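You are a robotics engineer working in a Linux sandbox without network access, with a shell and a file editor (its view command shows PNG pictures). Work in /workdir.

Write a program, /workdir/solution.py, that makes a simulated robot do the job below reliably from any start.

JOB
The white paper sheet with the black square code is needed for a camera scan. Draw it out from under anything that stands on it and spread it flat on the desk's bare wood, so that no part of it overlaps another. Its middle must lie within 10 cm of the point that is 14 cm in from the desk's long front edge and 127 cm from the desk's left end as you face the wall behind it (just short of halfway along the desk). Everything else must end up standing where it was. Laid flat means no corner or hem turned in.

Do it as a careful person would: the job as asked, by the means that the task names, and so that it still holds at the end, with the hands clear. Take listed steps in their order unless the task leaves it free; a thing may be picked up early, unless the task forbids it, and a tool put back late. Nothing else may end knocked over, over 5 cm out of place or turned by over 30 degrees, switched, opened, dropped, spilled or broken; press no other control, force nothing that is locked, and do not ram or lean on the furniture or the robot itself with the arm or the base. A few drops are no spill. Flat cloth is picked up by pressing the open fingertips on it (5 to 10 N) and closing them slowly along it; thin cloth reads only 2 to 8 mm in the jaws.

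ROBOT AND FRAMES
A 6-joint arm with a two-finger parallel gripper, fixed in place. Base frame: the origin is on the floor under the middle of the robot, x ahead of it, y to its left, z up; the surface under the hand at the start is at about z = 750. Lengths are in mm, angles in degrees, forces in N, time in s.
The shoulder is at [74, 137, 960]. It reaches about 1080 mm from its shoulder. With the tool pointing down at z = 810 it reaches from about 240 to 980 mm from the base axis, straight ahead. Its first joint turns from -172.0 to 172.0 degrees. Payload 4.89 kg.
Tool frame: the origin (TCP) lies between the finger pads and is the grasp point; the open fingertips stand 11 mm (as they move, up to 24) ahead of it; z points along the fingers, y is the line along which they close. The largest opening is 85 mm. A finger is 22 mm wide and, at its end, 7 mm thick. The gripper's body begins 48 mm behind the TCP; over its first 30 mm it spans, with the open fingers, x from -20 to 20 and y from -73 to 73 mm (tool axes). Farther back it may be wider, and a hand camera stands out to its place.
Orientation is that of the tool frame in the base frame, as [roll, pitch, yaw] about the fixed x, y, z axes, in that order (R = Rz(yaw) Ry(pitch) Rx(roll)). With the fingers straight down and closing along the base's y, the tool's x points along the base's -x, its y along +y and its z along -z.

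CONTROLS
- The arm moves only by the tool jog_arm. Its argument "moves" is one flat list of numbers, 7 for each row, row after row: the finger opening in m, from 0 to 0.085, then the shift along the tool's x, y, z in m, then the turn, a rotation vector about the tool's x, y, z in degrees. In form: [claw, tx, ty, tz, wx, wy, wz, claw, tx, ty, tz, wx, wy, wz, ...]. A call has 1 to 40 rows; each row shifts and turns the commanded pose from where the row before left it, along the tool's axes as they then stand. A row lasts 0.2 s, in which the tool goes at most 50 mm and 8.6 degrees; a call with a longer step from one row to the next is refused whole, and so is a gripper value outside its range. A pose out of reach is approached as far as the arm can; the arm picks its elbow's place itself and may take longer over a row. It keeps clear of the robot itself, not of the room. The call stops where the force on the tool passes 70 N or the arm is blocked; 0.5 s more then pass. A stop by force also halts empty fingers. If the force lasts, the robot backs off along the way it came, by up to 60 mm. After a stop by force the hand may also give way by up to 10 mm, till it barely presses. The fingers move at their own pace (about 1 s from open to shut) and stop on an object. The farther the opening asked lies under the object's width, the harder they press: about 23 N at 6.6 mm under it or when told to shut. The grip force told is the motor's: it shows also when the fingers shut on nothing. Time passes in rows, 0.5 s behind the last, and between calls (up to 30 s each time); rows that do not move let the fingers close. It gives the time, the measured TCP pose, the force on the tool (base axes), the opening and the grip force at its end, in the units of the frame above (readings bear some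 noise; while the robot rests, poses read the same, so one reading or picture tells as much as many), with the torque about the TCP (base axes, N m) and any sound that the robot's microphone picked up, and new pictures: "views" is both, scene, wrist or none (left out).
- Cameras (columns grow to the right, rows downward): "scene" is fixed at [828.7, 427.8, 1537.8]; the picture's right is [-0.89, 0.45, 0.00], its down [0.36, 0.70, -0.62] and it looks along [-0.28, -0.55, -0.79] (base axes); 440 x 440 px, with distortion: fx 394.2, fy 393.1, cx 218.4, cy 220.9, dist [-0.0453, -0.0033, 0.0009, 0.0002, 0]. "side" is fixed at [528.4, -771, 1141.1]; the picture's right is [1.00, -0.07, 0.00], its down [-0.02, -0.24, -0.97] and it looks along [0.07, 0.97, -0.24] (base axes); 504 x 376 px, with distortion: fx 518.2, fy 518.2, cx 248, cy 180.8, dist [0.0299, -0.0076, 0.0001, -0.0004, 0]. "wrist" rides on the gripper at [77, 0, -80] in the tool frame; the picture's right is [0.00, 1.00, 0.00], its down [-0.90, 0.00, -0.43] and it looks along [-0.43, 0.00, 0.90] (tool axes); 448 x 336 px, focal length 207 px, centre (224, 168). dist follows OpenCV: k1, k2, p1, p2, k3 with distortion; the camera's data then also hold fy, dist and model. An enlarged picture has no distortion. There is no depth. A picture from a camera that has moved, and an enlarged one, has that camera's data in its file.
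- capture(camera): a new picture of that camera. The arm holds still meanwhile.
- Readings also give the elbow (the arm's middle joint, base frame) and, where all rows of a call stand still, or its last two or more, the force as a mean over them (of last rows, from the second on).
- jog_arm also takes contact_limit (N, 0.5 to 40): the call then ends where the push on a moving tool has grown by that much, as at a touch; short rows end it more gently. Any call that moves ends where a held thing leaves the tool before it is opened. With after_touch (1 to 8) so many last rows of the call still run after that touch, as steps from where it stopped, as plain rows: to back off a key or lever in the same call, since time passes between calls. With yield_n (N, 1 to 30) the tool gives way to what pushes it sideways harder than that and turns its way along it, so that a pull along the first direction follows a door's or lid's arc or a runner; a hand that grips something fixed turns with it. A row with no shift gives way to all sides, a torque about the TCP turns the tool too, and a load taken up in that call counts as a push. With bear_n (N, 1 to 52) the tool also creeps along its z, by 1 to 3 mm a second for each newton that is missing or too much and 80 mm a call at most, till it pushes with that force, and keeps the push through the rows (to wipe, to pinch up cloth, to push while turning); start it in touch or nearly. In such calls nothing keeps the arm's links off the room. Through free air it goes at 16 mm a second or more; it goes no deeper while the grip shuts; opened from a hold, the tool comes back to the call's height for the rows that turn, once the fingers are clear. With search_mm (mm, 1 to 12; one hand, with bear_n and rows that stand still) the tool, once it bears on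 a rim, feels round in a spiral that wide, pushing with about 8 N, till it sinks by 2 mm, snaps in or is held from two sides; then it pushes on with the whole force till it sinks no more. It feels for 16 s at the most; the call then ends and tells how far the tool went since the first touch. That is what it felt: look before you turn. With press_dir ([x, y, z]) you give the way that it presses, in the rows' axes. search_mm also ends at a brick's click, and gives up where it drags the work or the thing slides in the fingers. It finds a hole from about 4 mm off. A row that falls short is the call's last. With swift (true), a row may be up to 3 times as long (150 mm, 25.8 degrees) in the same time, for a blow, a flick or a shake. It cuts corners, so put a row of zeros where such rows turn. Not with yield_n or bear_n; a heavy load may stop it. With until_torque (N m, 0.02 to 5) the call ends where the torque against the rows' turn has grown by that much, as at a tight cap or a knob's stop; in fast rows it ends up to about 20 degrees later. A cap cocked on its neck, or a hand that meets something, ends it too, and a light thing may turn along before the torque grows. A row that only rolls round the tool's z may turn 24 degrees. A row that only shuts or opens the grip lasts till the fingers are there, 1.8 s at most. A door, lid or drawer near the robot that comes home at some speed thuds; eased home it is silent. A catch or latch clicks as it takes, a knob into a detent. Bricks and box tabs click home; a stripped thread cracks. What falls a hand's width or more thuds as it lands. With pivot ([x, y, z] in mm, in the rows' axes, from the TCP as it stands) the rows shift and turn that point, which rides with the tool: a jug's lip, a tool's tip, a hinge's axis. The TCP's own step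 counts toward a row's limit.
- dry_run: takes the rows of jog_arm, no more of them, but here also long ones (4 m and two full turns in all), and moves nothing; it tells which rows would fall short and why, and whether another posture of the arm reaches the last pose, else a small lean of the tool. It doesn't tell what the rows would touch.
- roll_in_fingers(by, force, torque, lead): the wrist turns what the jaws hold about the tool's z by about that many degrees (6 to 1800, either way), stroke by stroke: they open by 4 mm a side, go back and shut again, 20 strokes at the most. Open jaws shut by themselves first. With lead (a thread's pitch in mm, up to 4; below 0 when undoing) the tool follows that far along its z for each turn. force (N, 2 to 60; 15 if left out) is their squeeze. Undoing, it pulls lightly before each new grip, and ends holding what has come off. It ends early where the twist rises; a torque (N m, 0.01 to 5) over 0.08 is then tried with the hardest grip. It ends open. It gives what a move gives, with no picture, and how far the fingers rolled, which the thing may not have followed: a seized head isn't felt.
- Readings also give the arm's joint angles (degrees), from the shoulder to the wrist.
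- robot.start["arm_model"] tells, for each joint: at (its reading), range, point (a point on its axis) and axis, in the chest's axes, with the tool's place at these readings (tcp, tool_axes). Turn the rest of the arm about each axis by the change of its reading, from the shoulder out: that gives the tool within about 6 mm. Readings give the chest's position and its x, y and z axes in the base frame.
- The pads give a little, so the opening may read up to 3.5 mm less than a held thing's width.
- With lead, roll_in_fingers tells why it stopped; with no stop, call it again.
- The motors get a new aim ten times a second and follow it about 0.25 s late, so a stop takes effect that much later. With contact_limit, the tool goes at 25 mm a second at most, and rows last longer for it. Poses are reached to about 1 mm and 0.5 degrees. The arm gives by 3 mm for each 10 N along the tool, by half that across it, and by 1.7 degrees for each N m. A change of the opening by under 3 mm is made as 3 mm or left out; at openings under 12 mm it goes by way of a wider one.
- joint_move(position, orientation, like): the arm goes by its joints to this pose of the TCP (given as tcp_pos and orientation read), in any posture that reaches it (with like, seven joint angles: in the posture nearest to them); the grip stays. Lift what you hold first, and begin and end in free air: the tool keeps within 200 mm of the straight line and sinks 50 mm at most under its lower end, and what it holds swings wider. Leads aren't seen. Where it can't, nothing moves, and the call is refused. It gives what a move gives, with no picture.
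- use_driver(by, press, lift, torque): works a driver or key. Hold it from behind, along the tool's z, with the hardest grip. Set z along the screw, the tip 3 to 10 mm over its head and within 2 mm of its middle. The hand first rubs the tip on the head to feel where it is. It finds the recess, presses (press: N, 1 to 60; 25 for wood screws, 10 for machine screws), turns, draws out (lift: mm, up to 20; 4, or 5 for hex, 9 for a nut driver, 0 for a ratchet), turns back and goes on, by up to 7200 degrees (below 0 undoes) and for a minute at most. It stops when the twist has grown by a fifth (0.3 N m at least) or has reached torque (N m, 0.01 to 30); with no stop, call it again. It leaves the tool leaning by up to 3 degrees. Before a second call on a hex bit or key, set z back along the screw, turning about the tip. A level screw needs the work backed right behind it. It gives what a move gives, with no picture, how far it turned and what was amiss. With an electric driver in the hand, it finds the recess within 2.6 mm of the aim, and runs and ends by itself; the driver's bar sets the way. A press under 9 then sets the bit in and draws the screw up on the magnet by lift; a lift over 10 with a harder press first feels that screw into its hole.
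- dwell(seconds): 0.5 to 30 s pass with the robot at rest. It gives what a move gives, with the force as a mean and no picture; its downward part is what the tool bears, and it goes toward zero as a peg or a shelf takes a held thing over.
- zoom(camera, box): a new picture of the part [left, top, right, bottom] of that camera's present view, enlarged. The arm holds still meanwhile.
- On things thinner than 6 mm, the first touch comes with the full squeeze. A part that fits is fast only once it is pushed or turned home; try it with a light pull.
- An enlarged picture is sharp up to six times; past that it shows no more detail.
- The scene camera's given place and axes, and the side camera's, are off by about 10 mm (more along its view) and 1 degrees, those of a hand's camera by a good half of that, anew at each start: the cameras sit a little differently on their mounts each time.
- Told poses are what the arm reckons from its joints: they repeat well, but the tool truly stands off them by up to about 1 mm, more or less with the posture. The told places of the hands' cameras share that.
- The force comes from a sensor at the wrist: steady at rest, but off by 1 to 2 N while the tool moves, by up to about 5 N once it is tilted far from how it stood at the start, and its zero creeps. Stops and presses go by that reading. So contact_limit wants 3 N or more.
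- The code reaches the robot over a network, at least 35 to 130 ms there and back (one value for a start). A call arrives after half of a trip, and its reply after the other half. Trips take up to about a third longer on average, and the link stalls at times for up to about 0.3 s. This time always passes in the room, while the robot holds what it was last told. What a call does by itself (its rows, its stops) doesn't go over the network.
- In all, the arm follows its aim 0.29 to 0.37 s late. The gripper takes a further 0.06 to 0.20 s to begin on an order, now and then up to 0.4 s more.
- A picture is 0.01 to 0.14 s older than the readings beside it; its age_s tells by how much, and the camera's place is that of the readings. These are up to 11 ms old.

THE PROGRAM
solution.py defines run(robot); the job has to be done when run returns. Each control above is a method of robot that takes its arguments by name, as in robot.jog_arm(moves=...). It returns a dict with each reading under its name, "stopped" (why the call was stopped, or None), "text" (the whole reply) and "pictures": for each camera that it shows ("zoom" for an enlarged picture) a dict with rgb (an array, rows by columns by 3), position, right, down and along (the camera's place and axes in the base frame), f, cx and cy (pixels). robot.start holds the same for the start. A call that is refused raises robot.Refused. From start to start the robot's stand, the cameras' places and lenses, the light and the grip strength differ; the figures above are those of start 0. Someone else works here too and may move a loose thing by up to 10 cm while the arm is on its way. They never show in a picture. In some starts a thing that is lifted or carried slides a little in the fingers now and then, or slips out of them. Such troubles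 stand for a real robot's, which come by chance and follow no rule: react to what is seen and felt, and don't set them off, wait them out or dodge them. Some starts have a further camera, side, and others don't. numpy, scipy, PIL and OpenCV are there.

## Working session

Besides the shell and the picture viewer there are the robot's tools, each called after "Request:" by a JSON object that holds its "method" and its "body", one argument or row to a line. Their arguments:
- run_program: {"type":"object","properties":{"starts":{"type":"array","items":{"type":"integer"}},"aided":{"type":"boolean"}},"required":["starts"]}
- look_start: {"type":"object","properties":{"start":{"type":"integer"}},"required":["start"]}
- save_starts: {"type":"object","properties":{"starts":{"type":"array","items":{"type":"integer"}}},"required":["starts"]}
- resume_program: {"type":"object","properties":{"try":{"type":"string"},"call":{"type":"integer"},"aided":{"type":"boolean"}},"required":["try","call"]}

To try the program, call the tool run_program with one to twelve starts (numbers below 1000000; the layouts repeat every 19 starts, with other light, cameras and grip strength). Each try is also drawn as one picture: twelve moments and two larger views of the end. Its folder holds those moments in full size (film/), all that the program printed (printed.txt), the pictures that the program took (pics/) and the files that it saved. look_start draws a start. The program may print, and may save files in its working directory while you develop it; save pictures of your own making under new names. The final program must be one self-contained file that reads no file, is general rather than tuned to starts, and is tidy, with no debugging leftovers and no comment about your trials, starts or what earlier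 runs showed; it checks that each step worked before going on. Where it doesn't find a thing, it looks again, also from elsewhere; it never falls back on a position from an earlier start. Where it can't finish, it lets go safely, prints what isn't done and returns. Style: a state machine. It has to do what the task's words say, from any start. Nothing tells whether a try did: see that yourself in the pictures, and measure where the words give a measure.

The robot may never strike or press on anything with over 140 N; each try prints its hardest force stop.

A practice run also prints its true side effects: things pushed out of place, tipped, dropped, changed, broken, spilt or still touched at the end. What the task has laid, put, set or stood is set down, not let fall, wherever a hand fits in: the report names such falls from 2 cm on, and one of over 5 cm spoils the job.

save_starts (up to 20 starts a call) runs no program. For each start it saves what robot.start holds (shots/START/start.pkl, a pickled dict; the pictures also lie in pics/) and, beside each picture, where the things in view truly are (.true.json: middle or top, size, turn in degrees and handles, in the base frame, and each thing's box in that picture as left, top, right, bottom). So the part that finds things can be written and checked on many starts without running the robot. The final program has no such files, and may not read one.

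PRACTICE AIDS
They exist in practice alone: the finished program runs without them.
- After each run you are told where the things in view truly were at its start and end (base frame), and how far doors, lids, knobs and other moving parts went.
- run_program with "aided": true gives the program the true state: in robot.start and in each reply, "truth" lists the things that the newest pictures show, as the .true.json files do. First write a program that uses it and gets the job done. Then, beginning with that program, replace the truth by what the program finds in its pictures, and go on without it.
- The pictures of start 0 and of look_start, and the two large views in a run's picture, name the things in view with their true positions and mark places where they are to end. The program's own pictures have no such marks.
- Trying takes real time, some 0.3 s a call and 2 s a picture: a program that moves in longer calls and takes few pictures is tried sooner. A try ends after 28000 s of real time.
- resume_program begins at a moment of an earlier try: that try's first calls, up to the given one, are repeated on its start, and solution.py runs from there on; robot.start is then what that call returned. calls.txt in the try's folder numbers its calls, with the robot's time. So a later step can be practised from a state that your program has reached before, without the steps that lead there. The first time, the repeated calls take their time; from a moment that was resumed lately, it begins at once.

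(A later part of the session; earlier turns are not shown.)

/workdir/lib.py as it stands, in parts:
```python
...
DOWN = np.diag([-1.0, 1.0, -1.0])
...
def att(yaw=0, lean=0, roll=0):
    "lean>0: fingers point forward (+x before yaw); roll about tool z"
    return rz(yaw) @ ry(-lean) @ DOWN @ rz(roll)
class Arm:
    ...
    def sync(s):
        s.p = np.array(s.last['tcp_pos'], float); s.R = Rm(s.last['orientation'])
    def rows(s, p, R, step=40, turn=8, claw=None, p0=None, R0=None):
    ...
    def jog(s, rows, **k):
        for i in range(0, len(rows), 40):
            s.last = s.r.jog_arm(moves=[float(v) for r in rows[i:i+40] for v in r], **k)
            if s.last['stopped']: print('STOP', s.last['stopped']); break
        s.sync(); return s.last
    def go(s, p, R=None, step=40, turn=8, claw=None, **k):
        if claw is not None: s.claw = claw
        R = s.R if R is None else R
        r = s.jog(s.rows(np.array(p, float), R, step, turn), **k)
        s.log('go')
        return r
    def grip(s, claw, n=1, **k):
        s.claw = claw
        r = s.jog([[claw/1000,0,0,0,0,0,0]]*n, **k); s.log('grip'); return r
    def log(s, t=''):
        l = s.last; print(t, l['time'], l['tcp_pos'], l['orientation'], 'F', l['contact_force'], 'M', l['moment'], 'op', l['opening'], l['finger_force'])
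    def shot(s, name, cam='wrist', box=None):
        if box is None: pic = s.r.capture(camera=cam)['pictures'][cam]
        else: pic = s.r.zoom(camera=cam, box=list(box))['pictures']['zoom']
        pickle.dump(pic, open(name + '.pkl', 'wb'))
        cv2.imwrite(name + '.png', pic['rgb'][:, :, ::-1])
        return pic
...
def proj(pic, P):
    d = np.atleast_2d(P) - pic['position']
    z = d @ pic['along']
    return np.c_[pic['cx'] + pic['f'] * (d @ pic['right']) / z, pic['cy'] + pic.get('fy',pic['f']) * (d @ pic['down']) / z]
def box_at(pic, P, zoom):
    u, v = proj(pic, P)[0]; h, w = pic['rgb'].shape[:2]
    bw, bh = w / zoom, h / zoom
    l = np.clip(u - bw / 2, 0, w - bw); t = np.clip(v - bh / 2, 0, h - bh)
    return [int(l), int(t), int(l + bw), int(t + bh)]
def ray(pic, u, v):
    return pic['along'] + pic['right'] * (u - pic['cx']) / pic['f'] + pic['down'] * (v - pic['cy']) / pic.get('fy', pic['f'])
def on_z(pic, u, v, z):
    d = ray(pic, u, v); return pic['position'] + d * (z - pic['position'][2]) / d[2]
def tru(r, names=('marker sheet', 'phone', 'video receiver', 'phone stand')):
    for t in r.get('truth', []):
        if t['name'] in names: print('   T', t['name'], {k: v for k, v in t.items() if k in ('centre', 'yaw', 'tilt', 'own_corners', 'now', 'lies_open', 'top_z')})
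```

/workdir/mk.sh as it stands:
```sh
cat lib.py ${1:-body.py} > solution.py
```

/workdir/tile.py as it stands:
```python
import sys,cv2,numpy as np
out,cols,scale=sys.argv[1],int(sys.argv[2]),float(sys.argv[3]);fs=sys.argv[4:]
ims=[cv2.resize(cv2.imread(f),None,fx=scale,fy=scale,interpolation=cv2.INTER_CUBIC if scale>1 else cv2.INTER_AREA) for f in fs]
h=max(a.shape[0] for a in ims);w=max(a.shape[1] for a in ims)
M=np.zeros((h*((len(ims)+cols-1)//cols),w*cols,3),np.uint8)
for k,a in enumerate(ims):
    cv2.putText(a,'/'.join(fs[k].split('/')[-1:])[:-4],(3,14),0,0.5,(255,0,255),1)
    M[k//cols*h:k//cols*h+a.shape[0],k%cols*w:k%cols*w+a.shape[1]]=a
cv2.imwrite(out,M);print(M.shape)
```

Request:
{"method": "run_program", "body": {
  "starts": [0],
  "aided": true
}}

```text
start 0: the program ran to its end; ended at 18 s after 20 calls; force stops 0; side effects: none; picture: runs/007_start0/film.png
truly, at the start (base frame, mm): marker sheet middle [917.0, 63.0, 753.0], its own corners [[877.0, 240.0, 753.0], [763.0, -34.0, 753.0], [957.0, -115.0, 753.0], [1071.0, 159.0, 754.0]], 100% lying open; desk front strip top [600.0, -320.0, 750.0], turned -90.0 degrees; lock nut middle [857.0, -106.0, 877.0], turned -90.0 degrees; aisle side propeller middle [851.0, -90.0, 870.0], turned -90.0 degrees; aisle side small motor middle [857.0, -106.0, 857.0], turned to 0.0 degrees (shut 0.0, open 360.0); propeller nut middle [659.0, 397.0, 907.0], turned -90.0 degrees; aisle side heavy motor middle [659.0, 397.0, 860.0], turned to -0.0 degrees (shut 0.0, open 360.0); phone middle [930.0, 24.0, 828.0], turned -93.0 degrees; inner whip aerial middle [962.0, 131.0, 875.0], turned to -0.0 degrees (shut 0.0, open 75.0); outer whip aerial middle [961.0, 207.0, 877.0],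 turned to -0.0 degrees (shut 0.0, open 75.0); video receiver middle [938.0, 172.0, 793.0], turned -89.0 degrees; usb stick middle [844.0, 294.0, 758.0], turned -4.0 degrees; phone stand middle [965.0, 22.0, 784.0], turned to 44.0 degrees (shut 0.0, open 44.0); propeller nut middle [1035.0, 64.0, 911.0], turned -90.0 degrees; inner heavy motor middle [1035.0, 64.0, 864.0], turned to -0.0 degrees (shut 0.0, open 360.0); cream flight battery middle [984.0, -91.0, 881.0], turned -90.0 degrees
truly, at the end (base frame, mm): marker sheet middle [917.0, 63.0, 753.0], its own corners [[877.0, 240.0, 753.0], [763.0, -34.0, 753.0], [957.0, -115.0, 753.0], [1071.0, 159.0, 754.0]], 100% lying open; lock nut middle [857.0, -106.0, 877.0], turned -90.0 degrees; aisle side small motor middle [857.0, -106.0, 857.0], turned to 0.0 degrees (shut 0.0, open 360.0); aisle side propeller middle [851.0, -90.0, 870.0], turned -90.0 degrees; phone power button middle [934.0, -13.0, 853.0], slid to -0.0 (shut 0.0, open 1.0); phone middle [930.0, 24.0, 828.0], turned -93.0 degrees; phone stand middle [965.0, 22.0, 784.0], turned to 44.0 degrees (shut 0.0, open 44.0); outer propeller middle [947.0, -293.0, 870.0], turned -90.0 degrees; outer small motor middle [959.0, -283.0, 857.0], turned to -0.0 degrees (shut 0.0, open 360.0); cream flight battery middle [984.0, -91.0, 881.0], turned -90.0 degrees; receiver band button middle [931.0, 110.0, 798.0], slid to -0.0 (shut 0.0, open 1.0); receiver channel button middle [927.0, 110.0, 784.0], slid to -0.0 (shut 0.0, open 1.0); receiver search button middle [936.0, 110.0, 811.0], slid to -0.0 (shut 0.0, open 1.0); receiver record button middle [923.0, 110.0, 771.0], slid to -0.0 (shut 0.0, open 1.0); receiver power button middle [940.0, 110.0, 825.0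], slid to -0.0 (shut 0.0, open 1.0); battery strap middle [1009.0, -134.0, 901.0], turned to -0.0 degrees (shut 0.0, open 150.0)
truly, parts that move: aisle side small motor turns from 0 (shut) to 360 (open) degrees: 0 at the start, 0 to 0 on the way, 0 at the end; aisle side heavy motor turns from 0 (shut) to 360 (open) degrees: -0 at the start, -0 to -0 on the way, -0 at the end; inner whip aerial turns from 0 (shut) to 75 (open) degrees: -0 at the start, -0 to -0 on the way, -0 at the end; outer whip aerial turns from 0 (shut) to 75 (open) degrees: -0 at the start, -0 to -0 on the way, -0 at the end; phone stand turns from 0 (shut) to 44 (open) degrees: 44 at the start, 44 to 44 on the way, 44 at the end; inner heavy motor turns from 0 (shut) to 360 (open) degrees: -0 at the start, -0 to -0 on the way, -0 at the end; battery strap turns from 0 (shut) to 150 (open) degrees: -0 at the start, -0 to -0 on the way, -0 at the end; inner small motor turns from 0 (shut) to 360 (open) degrees: 0 at the start, 0 to 0 on the way, 0 at the end
es': 'turns', 'axis': [0.0, 0.0, 1.0], 'pivot': [1035.0, 64.0, 846.0], 'now': -0.0, 'shut_open': [0.0, 360.0]}
{'name': 'receiver search button', 'centre': [936.0, 110.0, 811.0], 'handles': [[934.0, 110.0, 812.0]], 'moves': 'slides', 'axis': [0.96, 0.01, -0.29], 'now': -0.0, 'shut_open': [0.0, 1.0]}
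{'name': 'receiver band button', 'centre': [931.0, 110.0, 798.0], 'handles': [[930.0, 110.0, 798.0]], 'moves': 'slides', 'axis': [0.96, 0.01, -0.29], 'now': -0.0, 'shut_open': [0.0, 1.0]}
{'name': 'receiver channel button', 'centre': [927.0, 110.0, 784.0], 'handles': [[926.0, 110.0, 785.0]], 'moves': 'slides', 'axis': [0.96, 0.01, -0.29], 'now': -0.0, 'shut_open': [0.0, 1.0]}
{'name': 'cream flight battery', 'centre': [984.0, -91.0, 881.0], 'size': [182.0, 136.0, 49.0], 'yaw': -90.0, 'tilt': 0, 'foot_top_z': [856.0, 906.0]}
{'name': 'battery strap', 'centre': [1009.0, -134.0, 901.0], 'handles': [[994.0, -142.0, 882.0]], 'moves': 'turns', 'axis': [-0.5, 0.87, 0.0], 'pivot': [1032.0, -120.0, 904.0], 'now': -0.0, 'shut_open': [0.0, 150.0]}
{'name': 'video receiver', 'centre': [938.0, 172.0, 793.0], 'size': [141.0, 79.0, 15.0], 'yaw': -89.0, 'tilt': 73, 'foot_top_z': [753.0, 833.0]}
{'name': 'inner small motor', 'centre': [1071.0, 18.0, 857.0], 'handles': [[1071.0, 18.0, 860.0]], 'moves': 'turns', 'axis': [0.0, 0.0, 1.0], 'pivot': [1071.0, 18.0, 850.0], 'now': 0.0, 'shut_open': [0.0, 360.0]}
{'name': 'phone stand', 'centre': [965.0, 22.0, 784.0], 'handles': [[980.0, 21.0, 759.0]], 'moves': 'turns', 'axis': [-0.05, -1.0, 0.0], 'pivot': [937.0, 23.0, 831.0], 'now': 44.0, 'shut_open': [0.0, 44.0]}
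{'name': 'long-legged drone', 'centre': [1015.0, -132.0, 828.0], 'size': [337.0, 352.0, 151.0], 'yaw': -90.0, 'tilt': 0, 'foot_top_z': [753.0, 904.0]}
{'name': 'receiver record button', 'centre': [923.0, 110.0, 771.0], 'handles': [[922.0, 110.0, 771.0]], 'moves': 'slides', 'axis': [0.96, 0.01, -0.29], 'now': -0.0, 'shut_open': [0.0, 1.0]}
{'name': 'outer propeller', 'centre': [947.0, -293.0, 870.0], 'size': [147.0, 147.0, 8.0], 'yaw': -90.0, 'tilt': 0, 'foot_top_z': [866.0, 874.0]}
{'name': 'outer small motor', 'centre': [959.0, -283.0, 857.0], 'handles': [[959.0, -283.0, 860.0]], 'moves': 'turns', 'axis': [0.0, 0.0, 1.0], 'pivot': [959.0, -283.0, 850.0], 'now': -0.0, 'shut_open': [0.0, 360.0]}
{'name': 'phone power button', 'centre': [934.0, -13.0, 853.0], 'handles': [[934.0, -14.0, 853.0]], 'moves': 'slides', 'axis': [0.05, 1.0, 0.0], 'now': -0.0, 'shut_open': [0.0, 1.0]}
```

```bash
cd /workdir; d=$(ls -d runs/*/ | tail -1); echo $d; grep -E "wire|button|stand|drone|^go" $d/printed.txt | cut -c1-420;  python3 tile.py pics/t.png 4 1 $d/[ab]?.png
```

```text
runs/007_start0/
go 1.4 [699.9, 59.6, 1100.2] [180.0, 0.0, 179.8] F [-0.1, -0.8, -0.6] M [0.11, -0.02, -0.02] op 85.1 0.0
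go 3.1 [842.1, 75.5, 1100.2] [179.8, -9.2, -179.9] F [-0.8, -0.5, 0.3] M [0.07, -0.14, -0.01] op 85.1 0.1
go 5.3 [699.7, 60.3, 1100.3] [-179.8, -0.1, 180.0] F [0.0, 0.0, 0.7] M [-0.01, 0.04, -0.02] op 85.1 0.1
go 7.3 [801.1, 80.1, 914.9] [-179.9, 21.8, -179.9] F [2.2, 0.5, 1.5] M [-0.08, 0.4, -0.03] op 85.1 0.0
go 9.6 [650.0, -0.2, 999.3] [179.6, 0.3, -179.9] F [-0.1, 0.0, 0.1] M [-0.02, 0.02, 0.0] op 85.1 0.1
go 11.3 [599.5, -100.2, 901.4] [-179.7, -0.4, 180.0] F [-0.2, 0.0, 0.1] M [0.01, -0.02, -0.02] op 15.2 0.0
go 14.6 [599.1, -100.5, 900.0] [-179.9, -0.1, -90.2] F [0.0, -0.3, 0.1] M [0.03, 0.01, -0.01] op 15.2 0.0
{'name': 'receiver power button', 'centre': [940.0, 110.0, 825.0], 'handles': [[939.0, 110.0, 825.0]], 'moves': 'slides', 'axis': [0.96, 0.01, -0.29], 'now': -0.0, 'shut_open': [0.0, 1.0]}
{'name': 'receiver search button', 'centre': [936.0, 110.0, 811.0], 'handles': [[934.0, 110.0, 812.0]], 'moves': 'slides', 'axis': [0.96, 0.01, -0.29], 'now': -0.0, 'shut_open': [0.0, 1.0]}
{'name': 'receiver band button', 'centre': [931.0, 110.0, 798.0], 'handles': [[930.0, 110.0, 798.0]], 'moves': 'slides', 'axis': [0.96, 0.01, -0.29], 'now': -0.0, 'shut_open': [0.0, 1.0]}
{'name': 'receiver channel button', 'centre': [927.0, 110.0, 784.0], 'handles': [[926.0, 110.0, 785.0]], 'moves': 'slides', 'axis': [0.96, 0.01, -0.29], 'now': -0.0, 'shut_open': [0.0, 1.0]}
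{'name': 'phone stand', 'centre': [965.0, 22.0, 784.0], 'handles': [[980.0, 21.0, 759.0]], 'moves': 'turns', 'axis': [-0.05, -1.0, 0.0], 'pivot': [937.0, 23.0, 831.0], 'now': 44.0, 'shut_open': [0.0, 44.0]}
{'name': 'long-legged drone', 'centre': [1015.0, -132.0, 828.0], 'size': [337.0, 352.0, 151.0], 'yaw': -90.0, 'tilt': 0, 'foot_top_z': [753.0, 904.0]}
{'name': 'receiver record button', 'centre': [923.0, 110.0, 771.0], 'handles': [[922.0, 110.0, 771.0]], 'moves': 'slides', 'axis': [0.96, 0.01, -0.29], 'now': -0.0, 'shut_open': [0.0, 1.0]}
{'name': 'phone power button', 'centre': [934.0, -13.0, 853.0], 'handles': [[934.0, -14.0, 853.0]], 'moves': 'slides', 'axis': [0.05, 1.0, 0.0], 'now': -0.0, 'shut_open': [0.0, 1.0]}
(1128, 2016, 3)
```

View /workdir/pics/t.png

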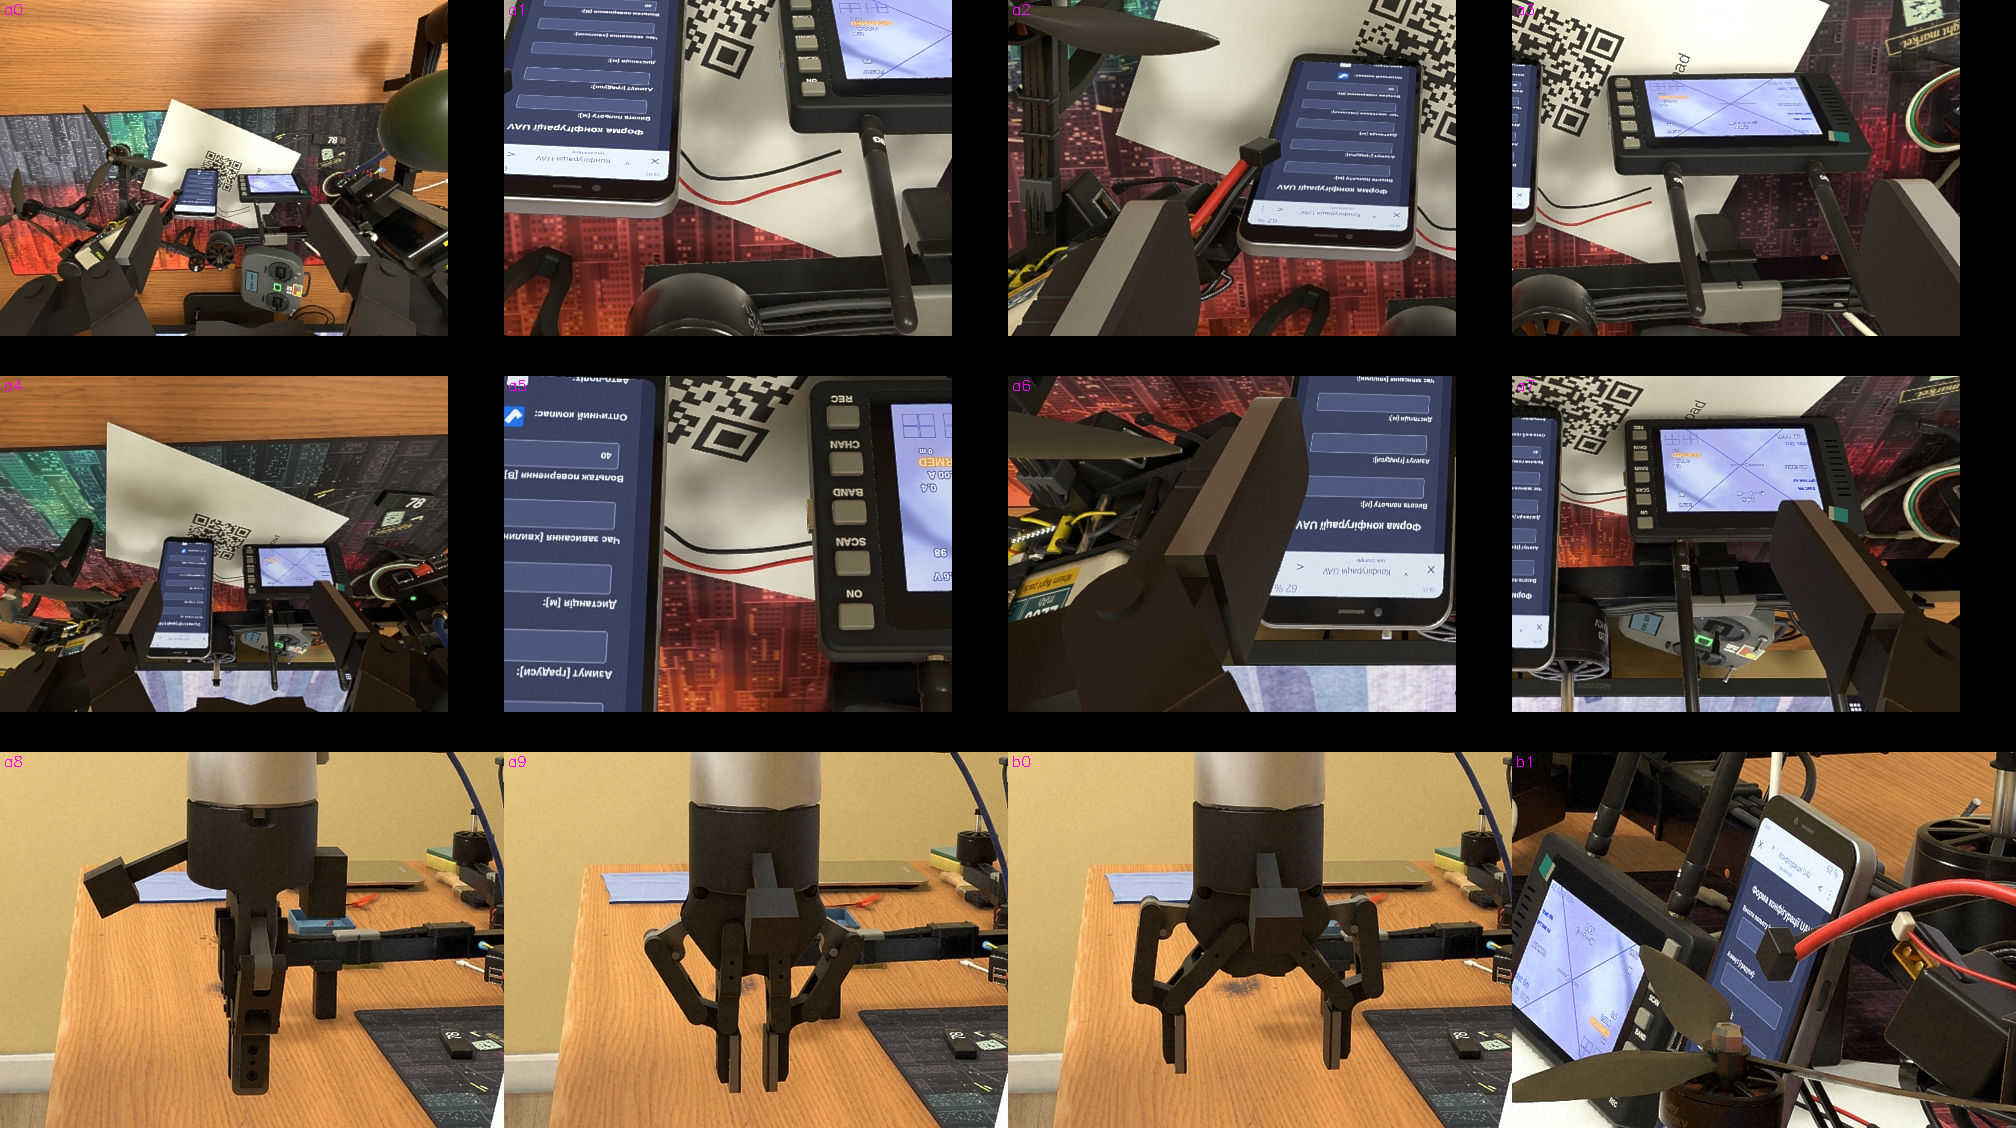

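```bash
cd /workdir; cat > tri.py <<'E'
from lib import *
def L(f): return pickle.load(open('runs/'+f+'.pkl','rb'))
def tri(obs):
    A=np.zeros((3,3));b=np.zeros(3)
    for f,u,v in obs:
        p=L(f);d=ray(p,u,v);d/=np.linalg.norm(d);M=np.eye(3)-np.outer(d,d);A+=M;b+=M@p['position']
    X=np.linalg.solve(A,b)
    return X.round(1),[ (proj(L(f),X)[0]-[u,v]).round(1).tolist() for f,u,v in obs]
E
python3 -c "
from tri import *
print('conn',tri([('007_start0/a2',251,152),('003_start0/v3z',143,186),('003_start0/v4z',140,176),('003_start0/v1z',178,207)]))
print('prop',tri([('007_start0/a2',212,42),('007_start0/a6',175,74),('003_start0/v3z',126,146),('003_start0/v4z',124,128)]))
print('ball',tri([('003_start0/v4',356,200),('003_start0/e0',24,88)]))
print('aerial',tri([('007_start0/a3',184,310),('007_start0/a4',272,307),('003_start0/v3z',290,278)]))
p=L('007_start0/a1')
for n,u,v in [('b0',177,152),('b1',238,181),('b2',337,151),('r0',177,178),('r1',238,202),('r2',338,171),('edge',177,197),('edge',338,258)]: print(n,on_z(p,u,v,754).round(1))
p=L('004_start10/scene_ph')
for n,u,v in [('b0',178,238),('r0',150,236),('foot',194,262)]: print(n,on_z(p,u,v,754).round(1)+[0,100,0])
p=L('004_start5/scene_ph')
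for n,u,v in [('b0',190,414),('foot',160,396),('foot',221,400),('bottom',140,268),('bottom',272,277)]: print(n,on_z(p,u,v,754).round(1)+[0,50,0])
"
cat > body.py <<'E'
def run(robot):
    a = Arm(robot)
    a.go([700, 0, 900], DOWN, claw=0)
    a.go([772, -27, 800], att(0))
    a.go([772, -27, 755], contact_limit=4, step=5)
    r = a.grip(0, 4, bear_n=15, views='wrist'); tru(r)
    for d in [[-12, 12, 0], [-12, 12, 0], [-25, 0, 0], [-25, 0, 0], [-25, 0, 0]]:
        r = a.jog(a.rows(a.p + d, a.R, step=3), bear_n=15, views='both'); a.log(); tru(r)
    a.go(a.p + [0, 0, 30]); a.go([600, 60, 950], att(0, 15), claw=85)
    r = robot.capture(camera='wrist'); tru(r)
    a.shot(f'p6', 'side', box_at(robot.start['pictures']['side'], np.array([850,40,780.]), 2))
    a.shot('p7')
E
sh mk.sh
```

```text
conn (array([915.4,  -2.9, 867.3]), [[-1.9, -2.9], [0.2, 1.4], [-0.1, 1.4], [1.4, -1.2]])
prop (array([866.8, -14.4, 870.7]), [[-0.8, -1.6], [-10.5, -2.5], [1.9, -0.3], [1.3, 2.4]])
ball (array([ 783.5,  197.5, 1074.3]), [[-3.6, -1.3], [0.7, 2.7]])
aerial (array([977.4, 135.6, 916.8]), [[-0.0, 1.8], [1.1, 0.2], [-1.3, -0.9]])
b0 [999.9  61.1 754. ]
b1 [1015.   90.  754.]
b2 [999.3 136.5 754. ]
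r0 [1013.5   61.   754. ]
r1 [1026.2   90.1  754. ]
r2 [1009.7  137.4  754. ]
edge [1023.6   60.9  754. ]
edge [1056.7  139.1  754. ]
b0 [997.3  -7.3 754. ]
r0 [1010.1  -12.5  754. ]
foot [990.4   7.6 754. ]
b0 [986.2  12.5 754. ]
foot [978.4  -2.1 754. ]
foot [978.7  26.7 754. ]
bottom [912.4 -16.8 754. ]
bottom [913.5  50.7 754. ]
```

Request:
{"method": "run_program", "body": {
  "starts": [0],
  "aided": true
}}

```text
start 0: the program ran to its end; ended at 22 s after 14 calls; force stops 0; side effects: none; picture: runs/008_start0/film.png
truly, at the start (base frame, mm): marker sheet middle [917.0, 63.0, 753.0], its own corners [[877.0, 240.0, 753.0], [763.0, -34.0, 753.0], [957.0, -115.0, 753.0], [1071.0, 159.0, 754.0]], 100% lying open; desk front strip top [600.0, -320.0, 750.0], turned -90.0 degrees; lock nut middle [857.0, -106.0, 877.0], turned -90.0 degrees; aisle side propeller middle [851.0, -90.0, 870.0], turned -90.0 degrees; aisle side small motor middle [857.0, -106.0, 857.0], turned to 0.0 degrees (shut 0.0, open 360.0); propeller nut middle [659.0, 397.0, 907.0], turned -90.0 degrees; aisle side heavy motor middle [659.0, 397.0, 860.0], turned to -0.0 degrees (shut 0.0, open 360.0); phone middle [930.0, 24.0, 828.0], turned -93.0 degrees; inner whip aerial middle [962.0, 131.0, 875.0], turned to -0.0 degrees (shut 0.0, open 75.0); outer whip aerial middle [961.0, 207.0, 877.0], turned to -0.0 degrees (shut 0.0, open 75.0); video receiver middle [938.0, 172.0, 793.0], turned -89.0 degrees; usb stick middle [844.0, 294.0, 758.0], turned -4.0 degrees; phone stand middle [965.0, 22.0, 784.0], turned to 44.0 degrees (shut 0.0, open 44.0); propeller nut middle [1035.0, 64.0, 911.0], turned -90.0 degrees; inner heavy motor middle [1035.0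, 64.0, 864.0], turned to -0.0 degrees (shut 0.0, open 360.0); cream flight battery middle [984.0, -91.0, 881.0], turned -90.0 degrees
truly, at the end (base frame, mm): marker sheet middle [900.0, 72.0, 753.0], its own corners [[880.0, 253.0, 753.0], [737.0, -7.0, 751.0], [920.0, -108.0, 753.0], [1064.0, 151.0, 753.0]], 100% lying open; desk front strip top [600.0, -320.0, 750.0], turned -90.0 degrees; lock nut middle [856.0, -106.0, 877.0], turned -90.0 degrees; aisle side propeller middle [850.0, -90.0, 870.0], turned -90.0 degrees; aisle side small motor middle [856.0, -106.0, 857.0], turned to 0.0 degrees (shut 0.0, open 360.0); phone middle [917.0, 24.0, 830.0], turned -82.0 degrees; propeller nut middle [659.0, 397.0, 907.0], turned -90.0 degrees; phone power button middle [928.0, -8.0, 857.0], slid to -0.0 (shut 0.0, open 1.0); aisle side heavy motor middle [659.0, 397.0, 860.0], turned to 0.0 degrees (shut 0.0, open 360.0); receiver power button middle [929.0, 117.0, 825.0], slid to -0.0 (shut 0.0, open 1.0); receiver search button middle [924.0, 118.0, 811.0], slid to -0.0 (shut 0.0, open 1.0); receiver band button middle [920.0, 118.0, 798.0], slid to -0.0 (shut 0.0, open 1.0); receiver channel button middle [916.0, 118.0, 784.0], slid to -0.0 (shut 0.0, open 1.0); inner whip aerial middle [952.0, 135.0, 875.0], turned to -0.0 degrees (shut 0.0, open 75.0); usb stick middle [844.0, 294.0, 758.0], turned -4.0 degrees; video receiver middle [934.0, 179.0, 793.0], turned -95.0 degrees
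truly, parts that move: aisle side small motor turns from 0 (shut) to 360 (open) degrees: 0 at the start, 0 to 0 on the way, 0 at the end; aisle side heavy motor turns from 0 (shut) to 360 (open) degrees: -0 at the start, -0 to -0 on the way, 0 at the end; inner whip aerial turns from 0 (shut) to 75 (open) degrees: -0 at the start, -0 to -0 on the way, -0 at the end; outer whip aerial turns from 0 (shut) to 75 (open) degrees: -0 at the start, -0 to -0 on the way, -0 at the end; phone stand turns from 0 (shut) to 44 (open) degrees: 44 at the start, 44 to 44 on the way, 44 at the end; inner heavy motor turns from 0 (shut) to 360 (open) degrees: -0 at the start, -0 to -0 on the way, 0 at the end; battery strap turns from 0 (shut) to 150 (open) degrees: -0 at the start, -0 to -0 on the way, -0 at the end; phone power button slides from 0 (shut) to 1 (open) mm: -0 at the start, -0 to -0 on the way, -0 at the end
z': 753.0, 'own_corners': [[882.0, 252.0, 753.0], [744.0, -11.0, 750.0], [929.0, -108.0, 753.0], [1068.0, 155.0, 753.0]], 'lies_open': 1.0}
   T phone {'centre': [921.0, 26.0, 829.0], 'yaw': -88.0, 'tilt': 76}
   T phone stand {'centre': [955.0, 26.0, 784.0], 'now': 44.0}
   T video receiver {'centre': [937.0, 179.0, 793.0], 'yaw': -94.0, 'tilt': 73}
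 13.6 [727.9, -3.1, 773.9] [-179.9, 1.3, -179.7] F [9.9, 1.9, 15.2] M [0.1, -0.08, 0.01] op 0.0 15.3
   T marker sheet {'centre': [900.0, 72.0, 753.0], 'top_z': 754.0, 'own_corners': [[880.0, 253.0, 753.0], [736.0, -7.0, 750.0], [920.0, -108.0, 753.0], [1064.0, 151.0, 753.0]], 'lies_open': 1.0}
   T phone {'centre': [917.0, 24.0, 830.0], 'yaw': -82.0, 'tilt': 76}
   T phone stand {'centre': [952.0, 26.0, 785.0], 'now': 44.0}
   T video receiver {'centre': [934.0, 179.0, 793.0], 'yaw': -95.0, 'tilt': 73}
 16.2 [701.9, -3.4, 773.8] [-179.8, 0.9, -179.7] F [8.6, -0.4, 13.1] M [0.07, 0.13, -0.03] op 0.0 15.5
   T marker sheet {'centre': [900.0, 72.0, 753.0], 'top_z': 755.0, 'own_corners': [[880.0, 253.0, 753.0], [737.0, -7.0, 751.0], [920.0, -108.0, 753.0], [1064.0, 151.0, 753.0]], 'lies_open': 1.0}
   T phone {'centre': [917.0, 24.0, 830.0], 'yaw': -82.0, 'tilt': 76}
   T phone stand {'centre': [952.0, 25.0, 785.0], 'now': 44.0}
   T video receiver {'centre': [934.0, 179.0, 793.0], 'yaw': -95.0, 'tilt': 73}
 18.8 [677.8, -4.1, 773.8] [-179.8, 0.9, -179.7] F [9.4, -0.4, 15.3] M [0.07, 0.01, -0.03] op 0.0 15.3
   T marker sheet {'centre': [900.0, 72.0, 753.0], 'top_z': 755.0, 'own_corners': [[880.0, 253.0, 753.0], [737.0, -7.0, 751.0], [920.0, -108.0, 753.0], [1064.0, 151.0, 753.0]], 'lies_open': 1.0}
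   T phone {'centre': [917.0, 24.0, 830.0], 'yaw': -82.0, 'tilt': 76}
   T phone stand {'centre': [952.0, 25.0, 785.0], 'now': 44.0}
   T video receiver {'centre': [934.0, 179.0, 793.0], 'yaw': -95.0, 'tilt': 73}
go 19.8 [672.4, -3.6, 795.9] [-180.0, 0.5, -179.7] F [0.4, -0.1, -0.5] M [0.02, 0.06, -0.03] op 0.0 15.2
go 21.5 [601.1, 61.1, 950.3] [-180.0, 14.8, 180.0] F [1.3, 0.2, 0.2] M [-0.04, 0.2, -0.01] op 85.1 0.1
   T marker sheet {'centre': [900.0, 72.0, 753.0], 'top_z': 755.0, 'own_corners': [[880.0, 253.0, 753.0], [737.0, -7.0, 751.0], [920.0, -108.0, 753.0], [1064.0, 151.0, 753.0]], 'lies_open': 1.0}
   T phone {'centre': [917.0, 24.0, 830.0], 'yaw': -82.0, 'tilt': 76}
   T video receiver {'centre': [934.0, 179.0, 793.0], 'yaw': -95.0, 'tilt': 73}
   T phone stand {'centre': [952.0, 25.0, 785.0], 'now': 44.0}
```

```bash
cd /workdir; d=$(ls -d runs/*/ | tail -1); cut -c1-200 $d/printed.txt | grep -v stand | head -24;  python3 tile.py pics/t.png 4 1 $d/p?.png
```

```text
go 1.8 [699.7, 0.0, 899.8] [179.8, -0.3, 179.8] F [0.2, 0.2, 0.0] M [-0.03, 0.02, 0.0] op 0.0 15.2
go 3.3 [772.9, -27.4, 800.5] [-179.9, 0.1, -179.7] F [-0.3, -0.5, -0.1] M [0.07, -0.05, 0.0] op 0.0 15.5
STOP stopped in row 8: the force on the tool changed by as much as was asked; the commanded pose now lies on the row's line, as far along as the tool got
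go 5.4 [772.0, -27.2, 777.1] [-179.9, 0.2, -179.7] F [0.2, -0.6, 0.4] M [0.08, 0.03, -0.03] op 0.0 15.2
grip 7.0 [772.5, -27.2, 774.4] [-179.8, 0.4, -179.7] F [-5.5, 0.5, 15.8] M [0.03, -0.04, 0.01] op 0.0 15.6
   T marker sheet {'centre': [917.0, 62.0, 753.0], 'top_z': 754.0, 'own_corners': [[877.0, 240.0, 753.0], [763.0, -34.0, 750.0], [957.0, -115.0, 753.0], [1071.0, 159.0, 753.0]], 'lies_open': 1.0}
   T phone {'centre': [930.0, 24.0, 828.0], 'yaw': -93.0, 'tilt': 77}
   T video receiver {'centre': [938.0, 172.0, 793.0], 'yaw': -89.0, 'tilt': 73}
 9.0 [763.7, -16.8, 774.2] [-179.6, 1.0, -179.8] F [6.3, -3.8, 15.4] M [0.11, -0.07, -0.04] op 0.0 15.5
   T marker sheet {'centre': [912.0, 67.0, 753.0], 'top_z': 754.0, 'own_corners': [[880.0, 246.0, 753.0], [755.0, -24.0, 750.0], [944.0, -112.0, 753.0], [1070.0, 157.0, 753.0]], 'lies_open': 1.0}
   T phone {'centre': [925.0, 26.0, 829.0], 'yaw': -93.0, 'tilt': 77}
   T video receiver {'centre': [938.0, 176.0, 793.0], 'yaw': -91.0, 'tilt': 73}
 11.0 [752.8, -4.4, 774.3] [-179.7, 1.1, -179.8] F [8.2, -0.9, 14.8] M [-0.01, -0.18, -0.04] op 0.0 15.4
   T marker sheet {'centre': [906.0, 72.0, 753.0], 'top_z': 753.0, 'own_corners': [[882.0, 252.0, 753.0], [744.0, -11.0, 750.0], [929.0, -108.0, 753.0], [1068.0, 155.0, 753.0]], 'lies_open': 1.0}
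   T phone {'centre': [921.0, 26.0, 829.0], 'yaw': -88.0, 'tilt': 76}
   T video receiver {'centre': [937.0, 179.0, 793.0], 'yaw': -94.0, 'tilt': 73}
 13.6 [727.9, -3.1, 773.9] [-179.9, 1.3, -179.7] F [9.9, 1.9, 15.2] M [0.1, -0.08, 0.01] op 0.0 15.3
   T marker sheet {'centre': [900.0, 72.0, 753.0], 'top_z': 754.0, 'own_corners': [[880.0, 253.0, 753.0], [736.0, -7.0, 750.0], [920.0, -108.0, 753.0], [1064.0, 151.0, 753.0]], 'lies_open': 1.0}
   T phone {'centre': [917.0, 24.0, 830.0], 'yaw': -82.0, 'tilt': 76}
   T video receiver {'centre': [934.0, 179.0, 793.0], 'yaw': -95.0, 'tilt': 73}
 16.2 [701.9, -3.4, 773.8] [-179.8, 0.9, -179.7] F [8.6, -0.4, 13.1] M [0.07, 0.13, -0.03] op 0.0 15.5
   T marker sheet {'centre': [900.0, 72.0, 753.0], 'top_z': 755.0, 'own_corners': [[880.0, 253.0, 753.0], [737.0, -7.0, 751.0], [920.0, -108.0, 753.0], [1064.0, 151.0, 753.0]], 'lies_open': 1.0}
   T phone {'centre': [917.0, 24.0, 830.0], 'yaw': -82.0, 'tilt': 76}
   T video receiver {'centre': [934.0, 179.0, 793.0], 'yaw': -95.0, 'tilt': 73}
(376, 2016, 3)
```

View /workdir/pics/t.png

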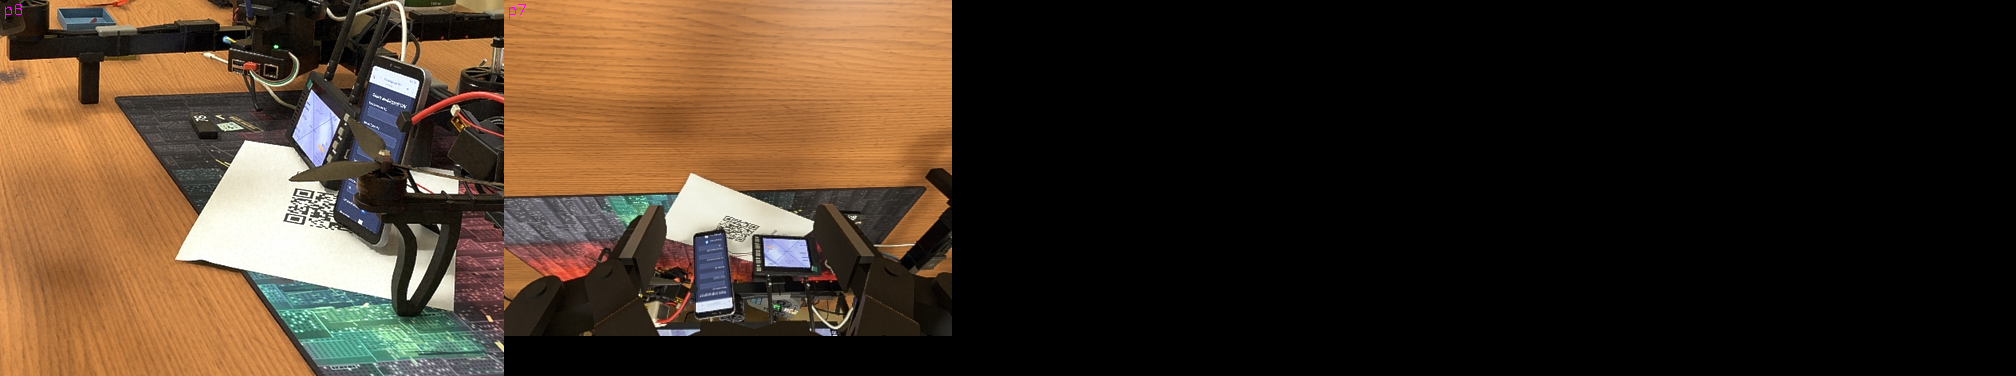

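```bash
cd /workdir; cat >> lib.py <<'E'
def eul(R): return [float(v) for v in Rot.from_matrix(R).as_euler('xyz', degrees=True)]
def jmove(a, p, R, like):
    a.last = a.r.joint_move(position=[float(v) for v in p], orientation=eul(R), like=like); a.sync(); a.log('jm'); print(a.last['joint angles'], a.last['stopped'])
def sidez(a, name, P, k=2, cam='side'):
    return a.shot(name, cam, box_at(a.r.start['pictures'][cam], np.array(P, float), k))
E
cat > body.py <<'E'
def run(robot):
    a = Arm(robot)
    a.go([480, -80, 1050], DOWN)
    jmove(a, [620, -80, 1000], att(0, 60, 180), [-20, 0, 0, 130, 10, -90, 0])
    a.go([700, 30, 880], att(-3, 72, 180)); a.shot('p0')
    R = att(-3, 78, 180); G = np.array([926, 24.3, 810]); z = R[:, 2]
    a.go(G - 110 * z, R); a.shot('p1'); print(a.last['joint angles'])
    a.go(G - 40 * z, step=20); a.shot('p2')
    a.go(G - 0 * z, contact_limit=5, step=10); sidez(a, 'p3', G)
    r = a.grip(60, 1, views='wrist'); tru(r)
    r = a.go(a.p + [0, 0, 6], step=3); r = a.grip(60, 3, views='wrist'); tru(r)
    r = a.go(a.p + [0, 21, 0], step=5, views='wrist'); tru(r); sidez(a, 'p4', G)
    r = a.go([715, a.p[1], a.p[2]], step=15, views='wrist'); tru(r); sidez(a, 'p5', a.p)
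    r = a.go([700, -250, a.p[2] - 2], step=20, views='wrist'); tru(r)
    r = a.go(a.p - [0, 0, 12], step=2, contact_limit=3, views='wrist'); tru(r)
    r = a.grip(85, 1, views='wrist'); tru(r)
    r = a.go(a.p - 80 * z, step=20, views='wrist'); tru(r); a.shot('p6'); print(a.last['joint angles'])
    a.go([620, -80, 1000], att(0, 60, 180))
    jmove(a, [480, -80, 1050], DOWN, [-20, 0, 0, 100, 106, 90, -20])
    a.go([800, 60, 1000], att(0, 5)); pic = a.shot('p7')
    a.shot('p8', box=box_at(pic, np.array([1000, 75, 753.]), 3.5))
E
sh mk.sh
```

```text
(no output)
```

Request:
{"method": "run_program", "body": {
  "starts": [0],
  "aided": true
}}

```text
start 0: the program ran to its end; ended at 41 s after 27 calls; force stops 0; side effects: phone was pushed out of place; picture: runs/009_start0/film.png
truly, at the start (base frame, mm): marker sheet middle [917.0, 63.0, 753.0], its own corners [[877.0, 240.0, 753.0], [763.0, -34.0, 753.0], [957.0, -115.0, 753.0], [1071.0, 159.0, 754.0]], 100% lying open; desk front strip top [600.0, -320.0, 750.0], turned -90.0 degrees; lock nut middle [857.0, -106.0, 877.0], turned -90.0 degrees; aisle side propeller middle [851.0, -90.0, 870.0], turned -90.0 degrees; aisle side small motor middle [857.0, -106.0, 857.0], turned to 0.0 degrees (shut 0.0, open 360.0); propeller nut middle [659.0, 397.0, 907.0], turned -90.0 degrees; aisle side heavy motor middle [659.0, 397.0, 860.0], turned to -0.0 degrees (shut 0.0, open 360.0); phone middle [930.0, 24.0, 828.0], turned -93.0 degrees; inner whip aerial middle [962.0, 131.0, 875.0], turned to -0.0 degrees (shut 0.0, open 75.0); outer whip aerial middle [961.0, 207.0, 877.0], turned to -0.0 degrees (shut 0.0, open 75.0); video receiver middle [938.0, 172.0, 793.0], turned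 -89.0 degrees; usb stick middle [844.0, 294.0, 758.0], turned -4.0 degrees; phone stand middle [965.0, 22.0, 784.0], turned to 44.0 degrees (shut 0.0, open 44.0); propeller nut middle [1035.0, 64.0, 911.0], turned -90.0 degrees; inner heavy motor middle [1035.0, 64.0, 864.0], turned to -0.0 degrees (shut 0.0, open 360.0); cream flight battery middle [984.0, -91.0, 881.0], turned -90.0 degrees
truly, at the end (base frame, mm): marker sheet middle [917.0, 62.0, 753.0], its own corners [[877.0, 240.0, 753.0], [763.0, -34.0, 753.0], [957.0, -115.0, 753.0], [1071.0, 159.0, 754.0]], 100% lying open; desk front strip top [600.0, -320.0, 750.0], turned -90.0 degrees; lock nut middle [857.0, -106.0, 877.0], turned -90.0 degrees; inner whip aerial middle [962.0, 131.0, 875.0], turned to -0.0 degrees (shut 0.0, open 75.0); aisle side propeller middle [851.0, -90.0, 870.0], turned -90.0 degrees; aisle side small motor middle [857.0, -106.0, 857.0], turned to 0.0 degrees (shut 0.0, open 360.0); receiver power button middle [940.0, 110.0, 825.0], slid to -0.0 (shut 0.0, open 1.0); receiver search button middle [936.0, 110.0, 811.0], slid to -0.0 (shut 0.0, open 1.0); receiver band button middle [931.0, 110.0, 798.0], slid to -0.0 (shut 0.0, open 1.0); outer whip aerial middle [961.0, 207.0, 877.0], turned to -0.0 degrees (shut 0.0, open 75.0); propeller nut middle [1035.0, 64.0, 911.0], turned -90.0 degrees; receiver channel button middle [927.0, 110.0, 784.0], slid to -0.0 (shut 0.0, open 1.0); receiver record button middle [923.0, 110.0, 771.0], slid to -0.0 (shut 0.0, open 1.0); inner heavy motor middle [1035.0, 64.0, 864.0], turned to -0.0 degrees (shut 0.0, open 360.0); video receiver middle [938.0, 172.0, 793.0], turned -89.0 degrees; cream flight battery middle [984.0, -91.0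, 881.0], turned -90.0 degrees
truly, parts that move: aisle side small motor turns from 0 (shut) to 360 (open) degrees: 0 at the start, 0 to 0 on the way, 0 at the end; aisle side heavy motor turns from 0 (shut) to 360 (open) degrees: -0 at the start, -0 to -0 on the way, -0 at the end; inner whip aerial turns from 0 (shut) to 75 (open) degrees: -0 at the start, -0 to -0 on the way, -0 at the end; outer whip aerial turns from 0 (shut) to 75 (open) degrees: -0 at the start, -0 to -0 on the way, -0 at the end; phone stand turns from 0 (shut) to 44 (open) degrees: 44 at the start, 43.9 to 44 on the way, 43.9 at the end; inner heavy motor turns from 0 (shut) to 360 (open) degrees: -0 at the start, -0 to -0 on the way, -0 at the end; battery strap turns from 0 (shut) to 150 (open) degrees: -0 at the start, -0 to -0 on the way, -0 at the end; outer small motor turns from 0 (shut) to 360 (open) degrees: -0 at the start, -0 to -0 on the way, -0 at the end
 832.0], 'yaw': -93.0, 'tilt': 77}
   T phone stand {'centre': [755.0, 43.0, 788.0], 'now': 44.0}
   T video receiver {'centre': [938.0, 172.0, 793.0], 'yaw': -89.0, 'tilt': 73}
go 27.1 [698.9, -250.1, 814.6] [-179.6, -77.8, -3.2] F [8.1, 3.3, 0.7] M [-0.17, 0.62, -0.56] op 72.2 22.1
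   T marker sheet {'centre': [917.0, 62.0, 753.0], 'top_z': 754.0, 'own_corners': [[877.0, 240.0, 753.0], [763.0, -34.0, 753.0], [957.0, -115.0, 753.0], [1071.0, 159.0, 754.0]], 'lies_open': 1.0}
   T phone {'centre': [703.0, -250.0, 833.0], 'yaw': -93.0, 'tilt': 77}
   T phone stand {'centre': [738.0, -252.0, 788.0], 'now': 43.9}
STOP stopped in row 5: the force on the tool changed by as much as was asked; the commanded pose now lies on the row's line, as far along as the tool got
go 28.8 [699.1, -249.8, 807.3] [-179.6, -77.9, -3.3] F [8.2, 3.3, 3.3] M [-0.17, 0.67, -0.48] op 72.2 22.7
   T marker sheet {'centre': [917.0, 62.0, 753.0], 'top_z': 754.0, 'own_corners': [[877.0, 240.0, 753.0], [763.0, -34.0, 753.0], [957.0, -115.0, 753.0], [1071.0, 159.0, 754.0]], 'lies_open': 1.0}
   T phone {'centre': [704.0, -250.0, 825.0], 'yaw': -93.0, 'tilt': 77}
   T phone stand {'centre': [738.0, -252.0, 781.0], 'now': 43.9}
grip 30.2 [699.1, -249.8, 807.3] [-179.6, -77.9, -3.3] F [8.3, 3.4, 2.9] M [-0.17, 0.72, -0.56] op 85.1 0.0
   T marker sheet {'centre': [917.0, 62.0, 753.0], 'top_z': 754.0, 'own_corners': [[877.0, 240.0, 753.0], [763.0, -34.0, 753.0], [957.0, -115.0, 753.0], [1071.0, 159.0, 754.0]], 'lies_open': 1.0}
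   T phone {'centre': [704.0, -250.0, 825.0], 'yaw': -93.0, 'tilt': 77}
   T phone stand {'centre': [738.0, -252.0, 781.0], 'now': 43.9}
go 31.8 [621.0, -245.6, 824.0] [-179.6, -77.8, -3.3] F [8.3, 3.3, 2.6] M [-0.15, 0.66, -0.54] op 85.1 0.1
   T marker sheet {'centre': [917.0, 62.0, 753.0], 'top_z': 754.0, 'own_corners': [[877.0, 240.0, 753.0], [763.0, -34.0, 753.0], [957.0, -115.0, 753.0], [1071.0, 159.0, 754.0]], 'lies_open': 1.0}
   T phone {'centre': [704.0, -250.0, 825.0], 'yaw': -93.0, 'tilt': 77}
   T phone stand {'centre': [738.0, -252.0, 781.0], 'now': 43.9}
[-55.3, 32.7, 0.0, 119.9, 43.1, -39.2, -15.2]
go 34.1 [618.7, -79.0, 999.6] [179.5, -60.3, 0.2] F [5.7, 2.0, 2.1] M [-0.19, 0.68, -0.29] op 85.1 0.1
jm 38.0 [479.7, -80.0, 1050.0] [179.9, 0.0, 179.8] F [-0.4, 0.4, 0.0] M [-0.06, -0.07, -0.03] op 85.1 0.1
[-29.1, -10.4, 0.0, 113.1, 102.6, 89.9, -29.0] None
go 40.6 [799.7, 61.2, 999.4] [-179.7, 4.7, -179.9] F [0.1, -0.1, 0.3] M [0.01, 0.0, 0.0] op 85.1 0.0
```

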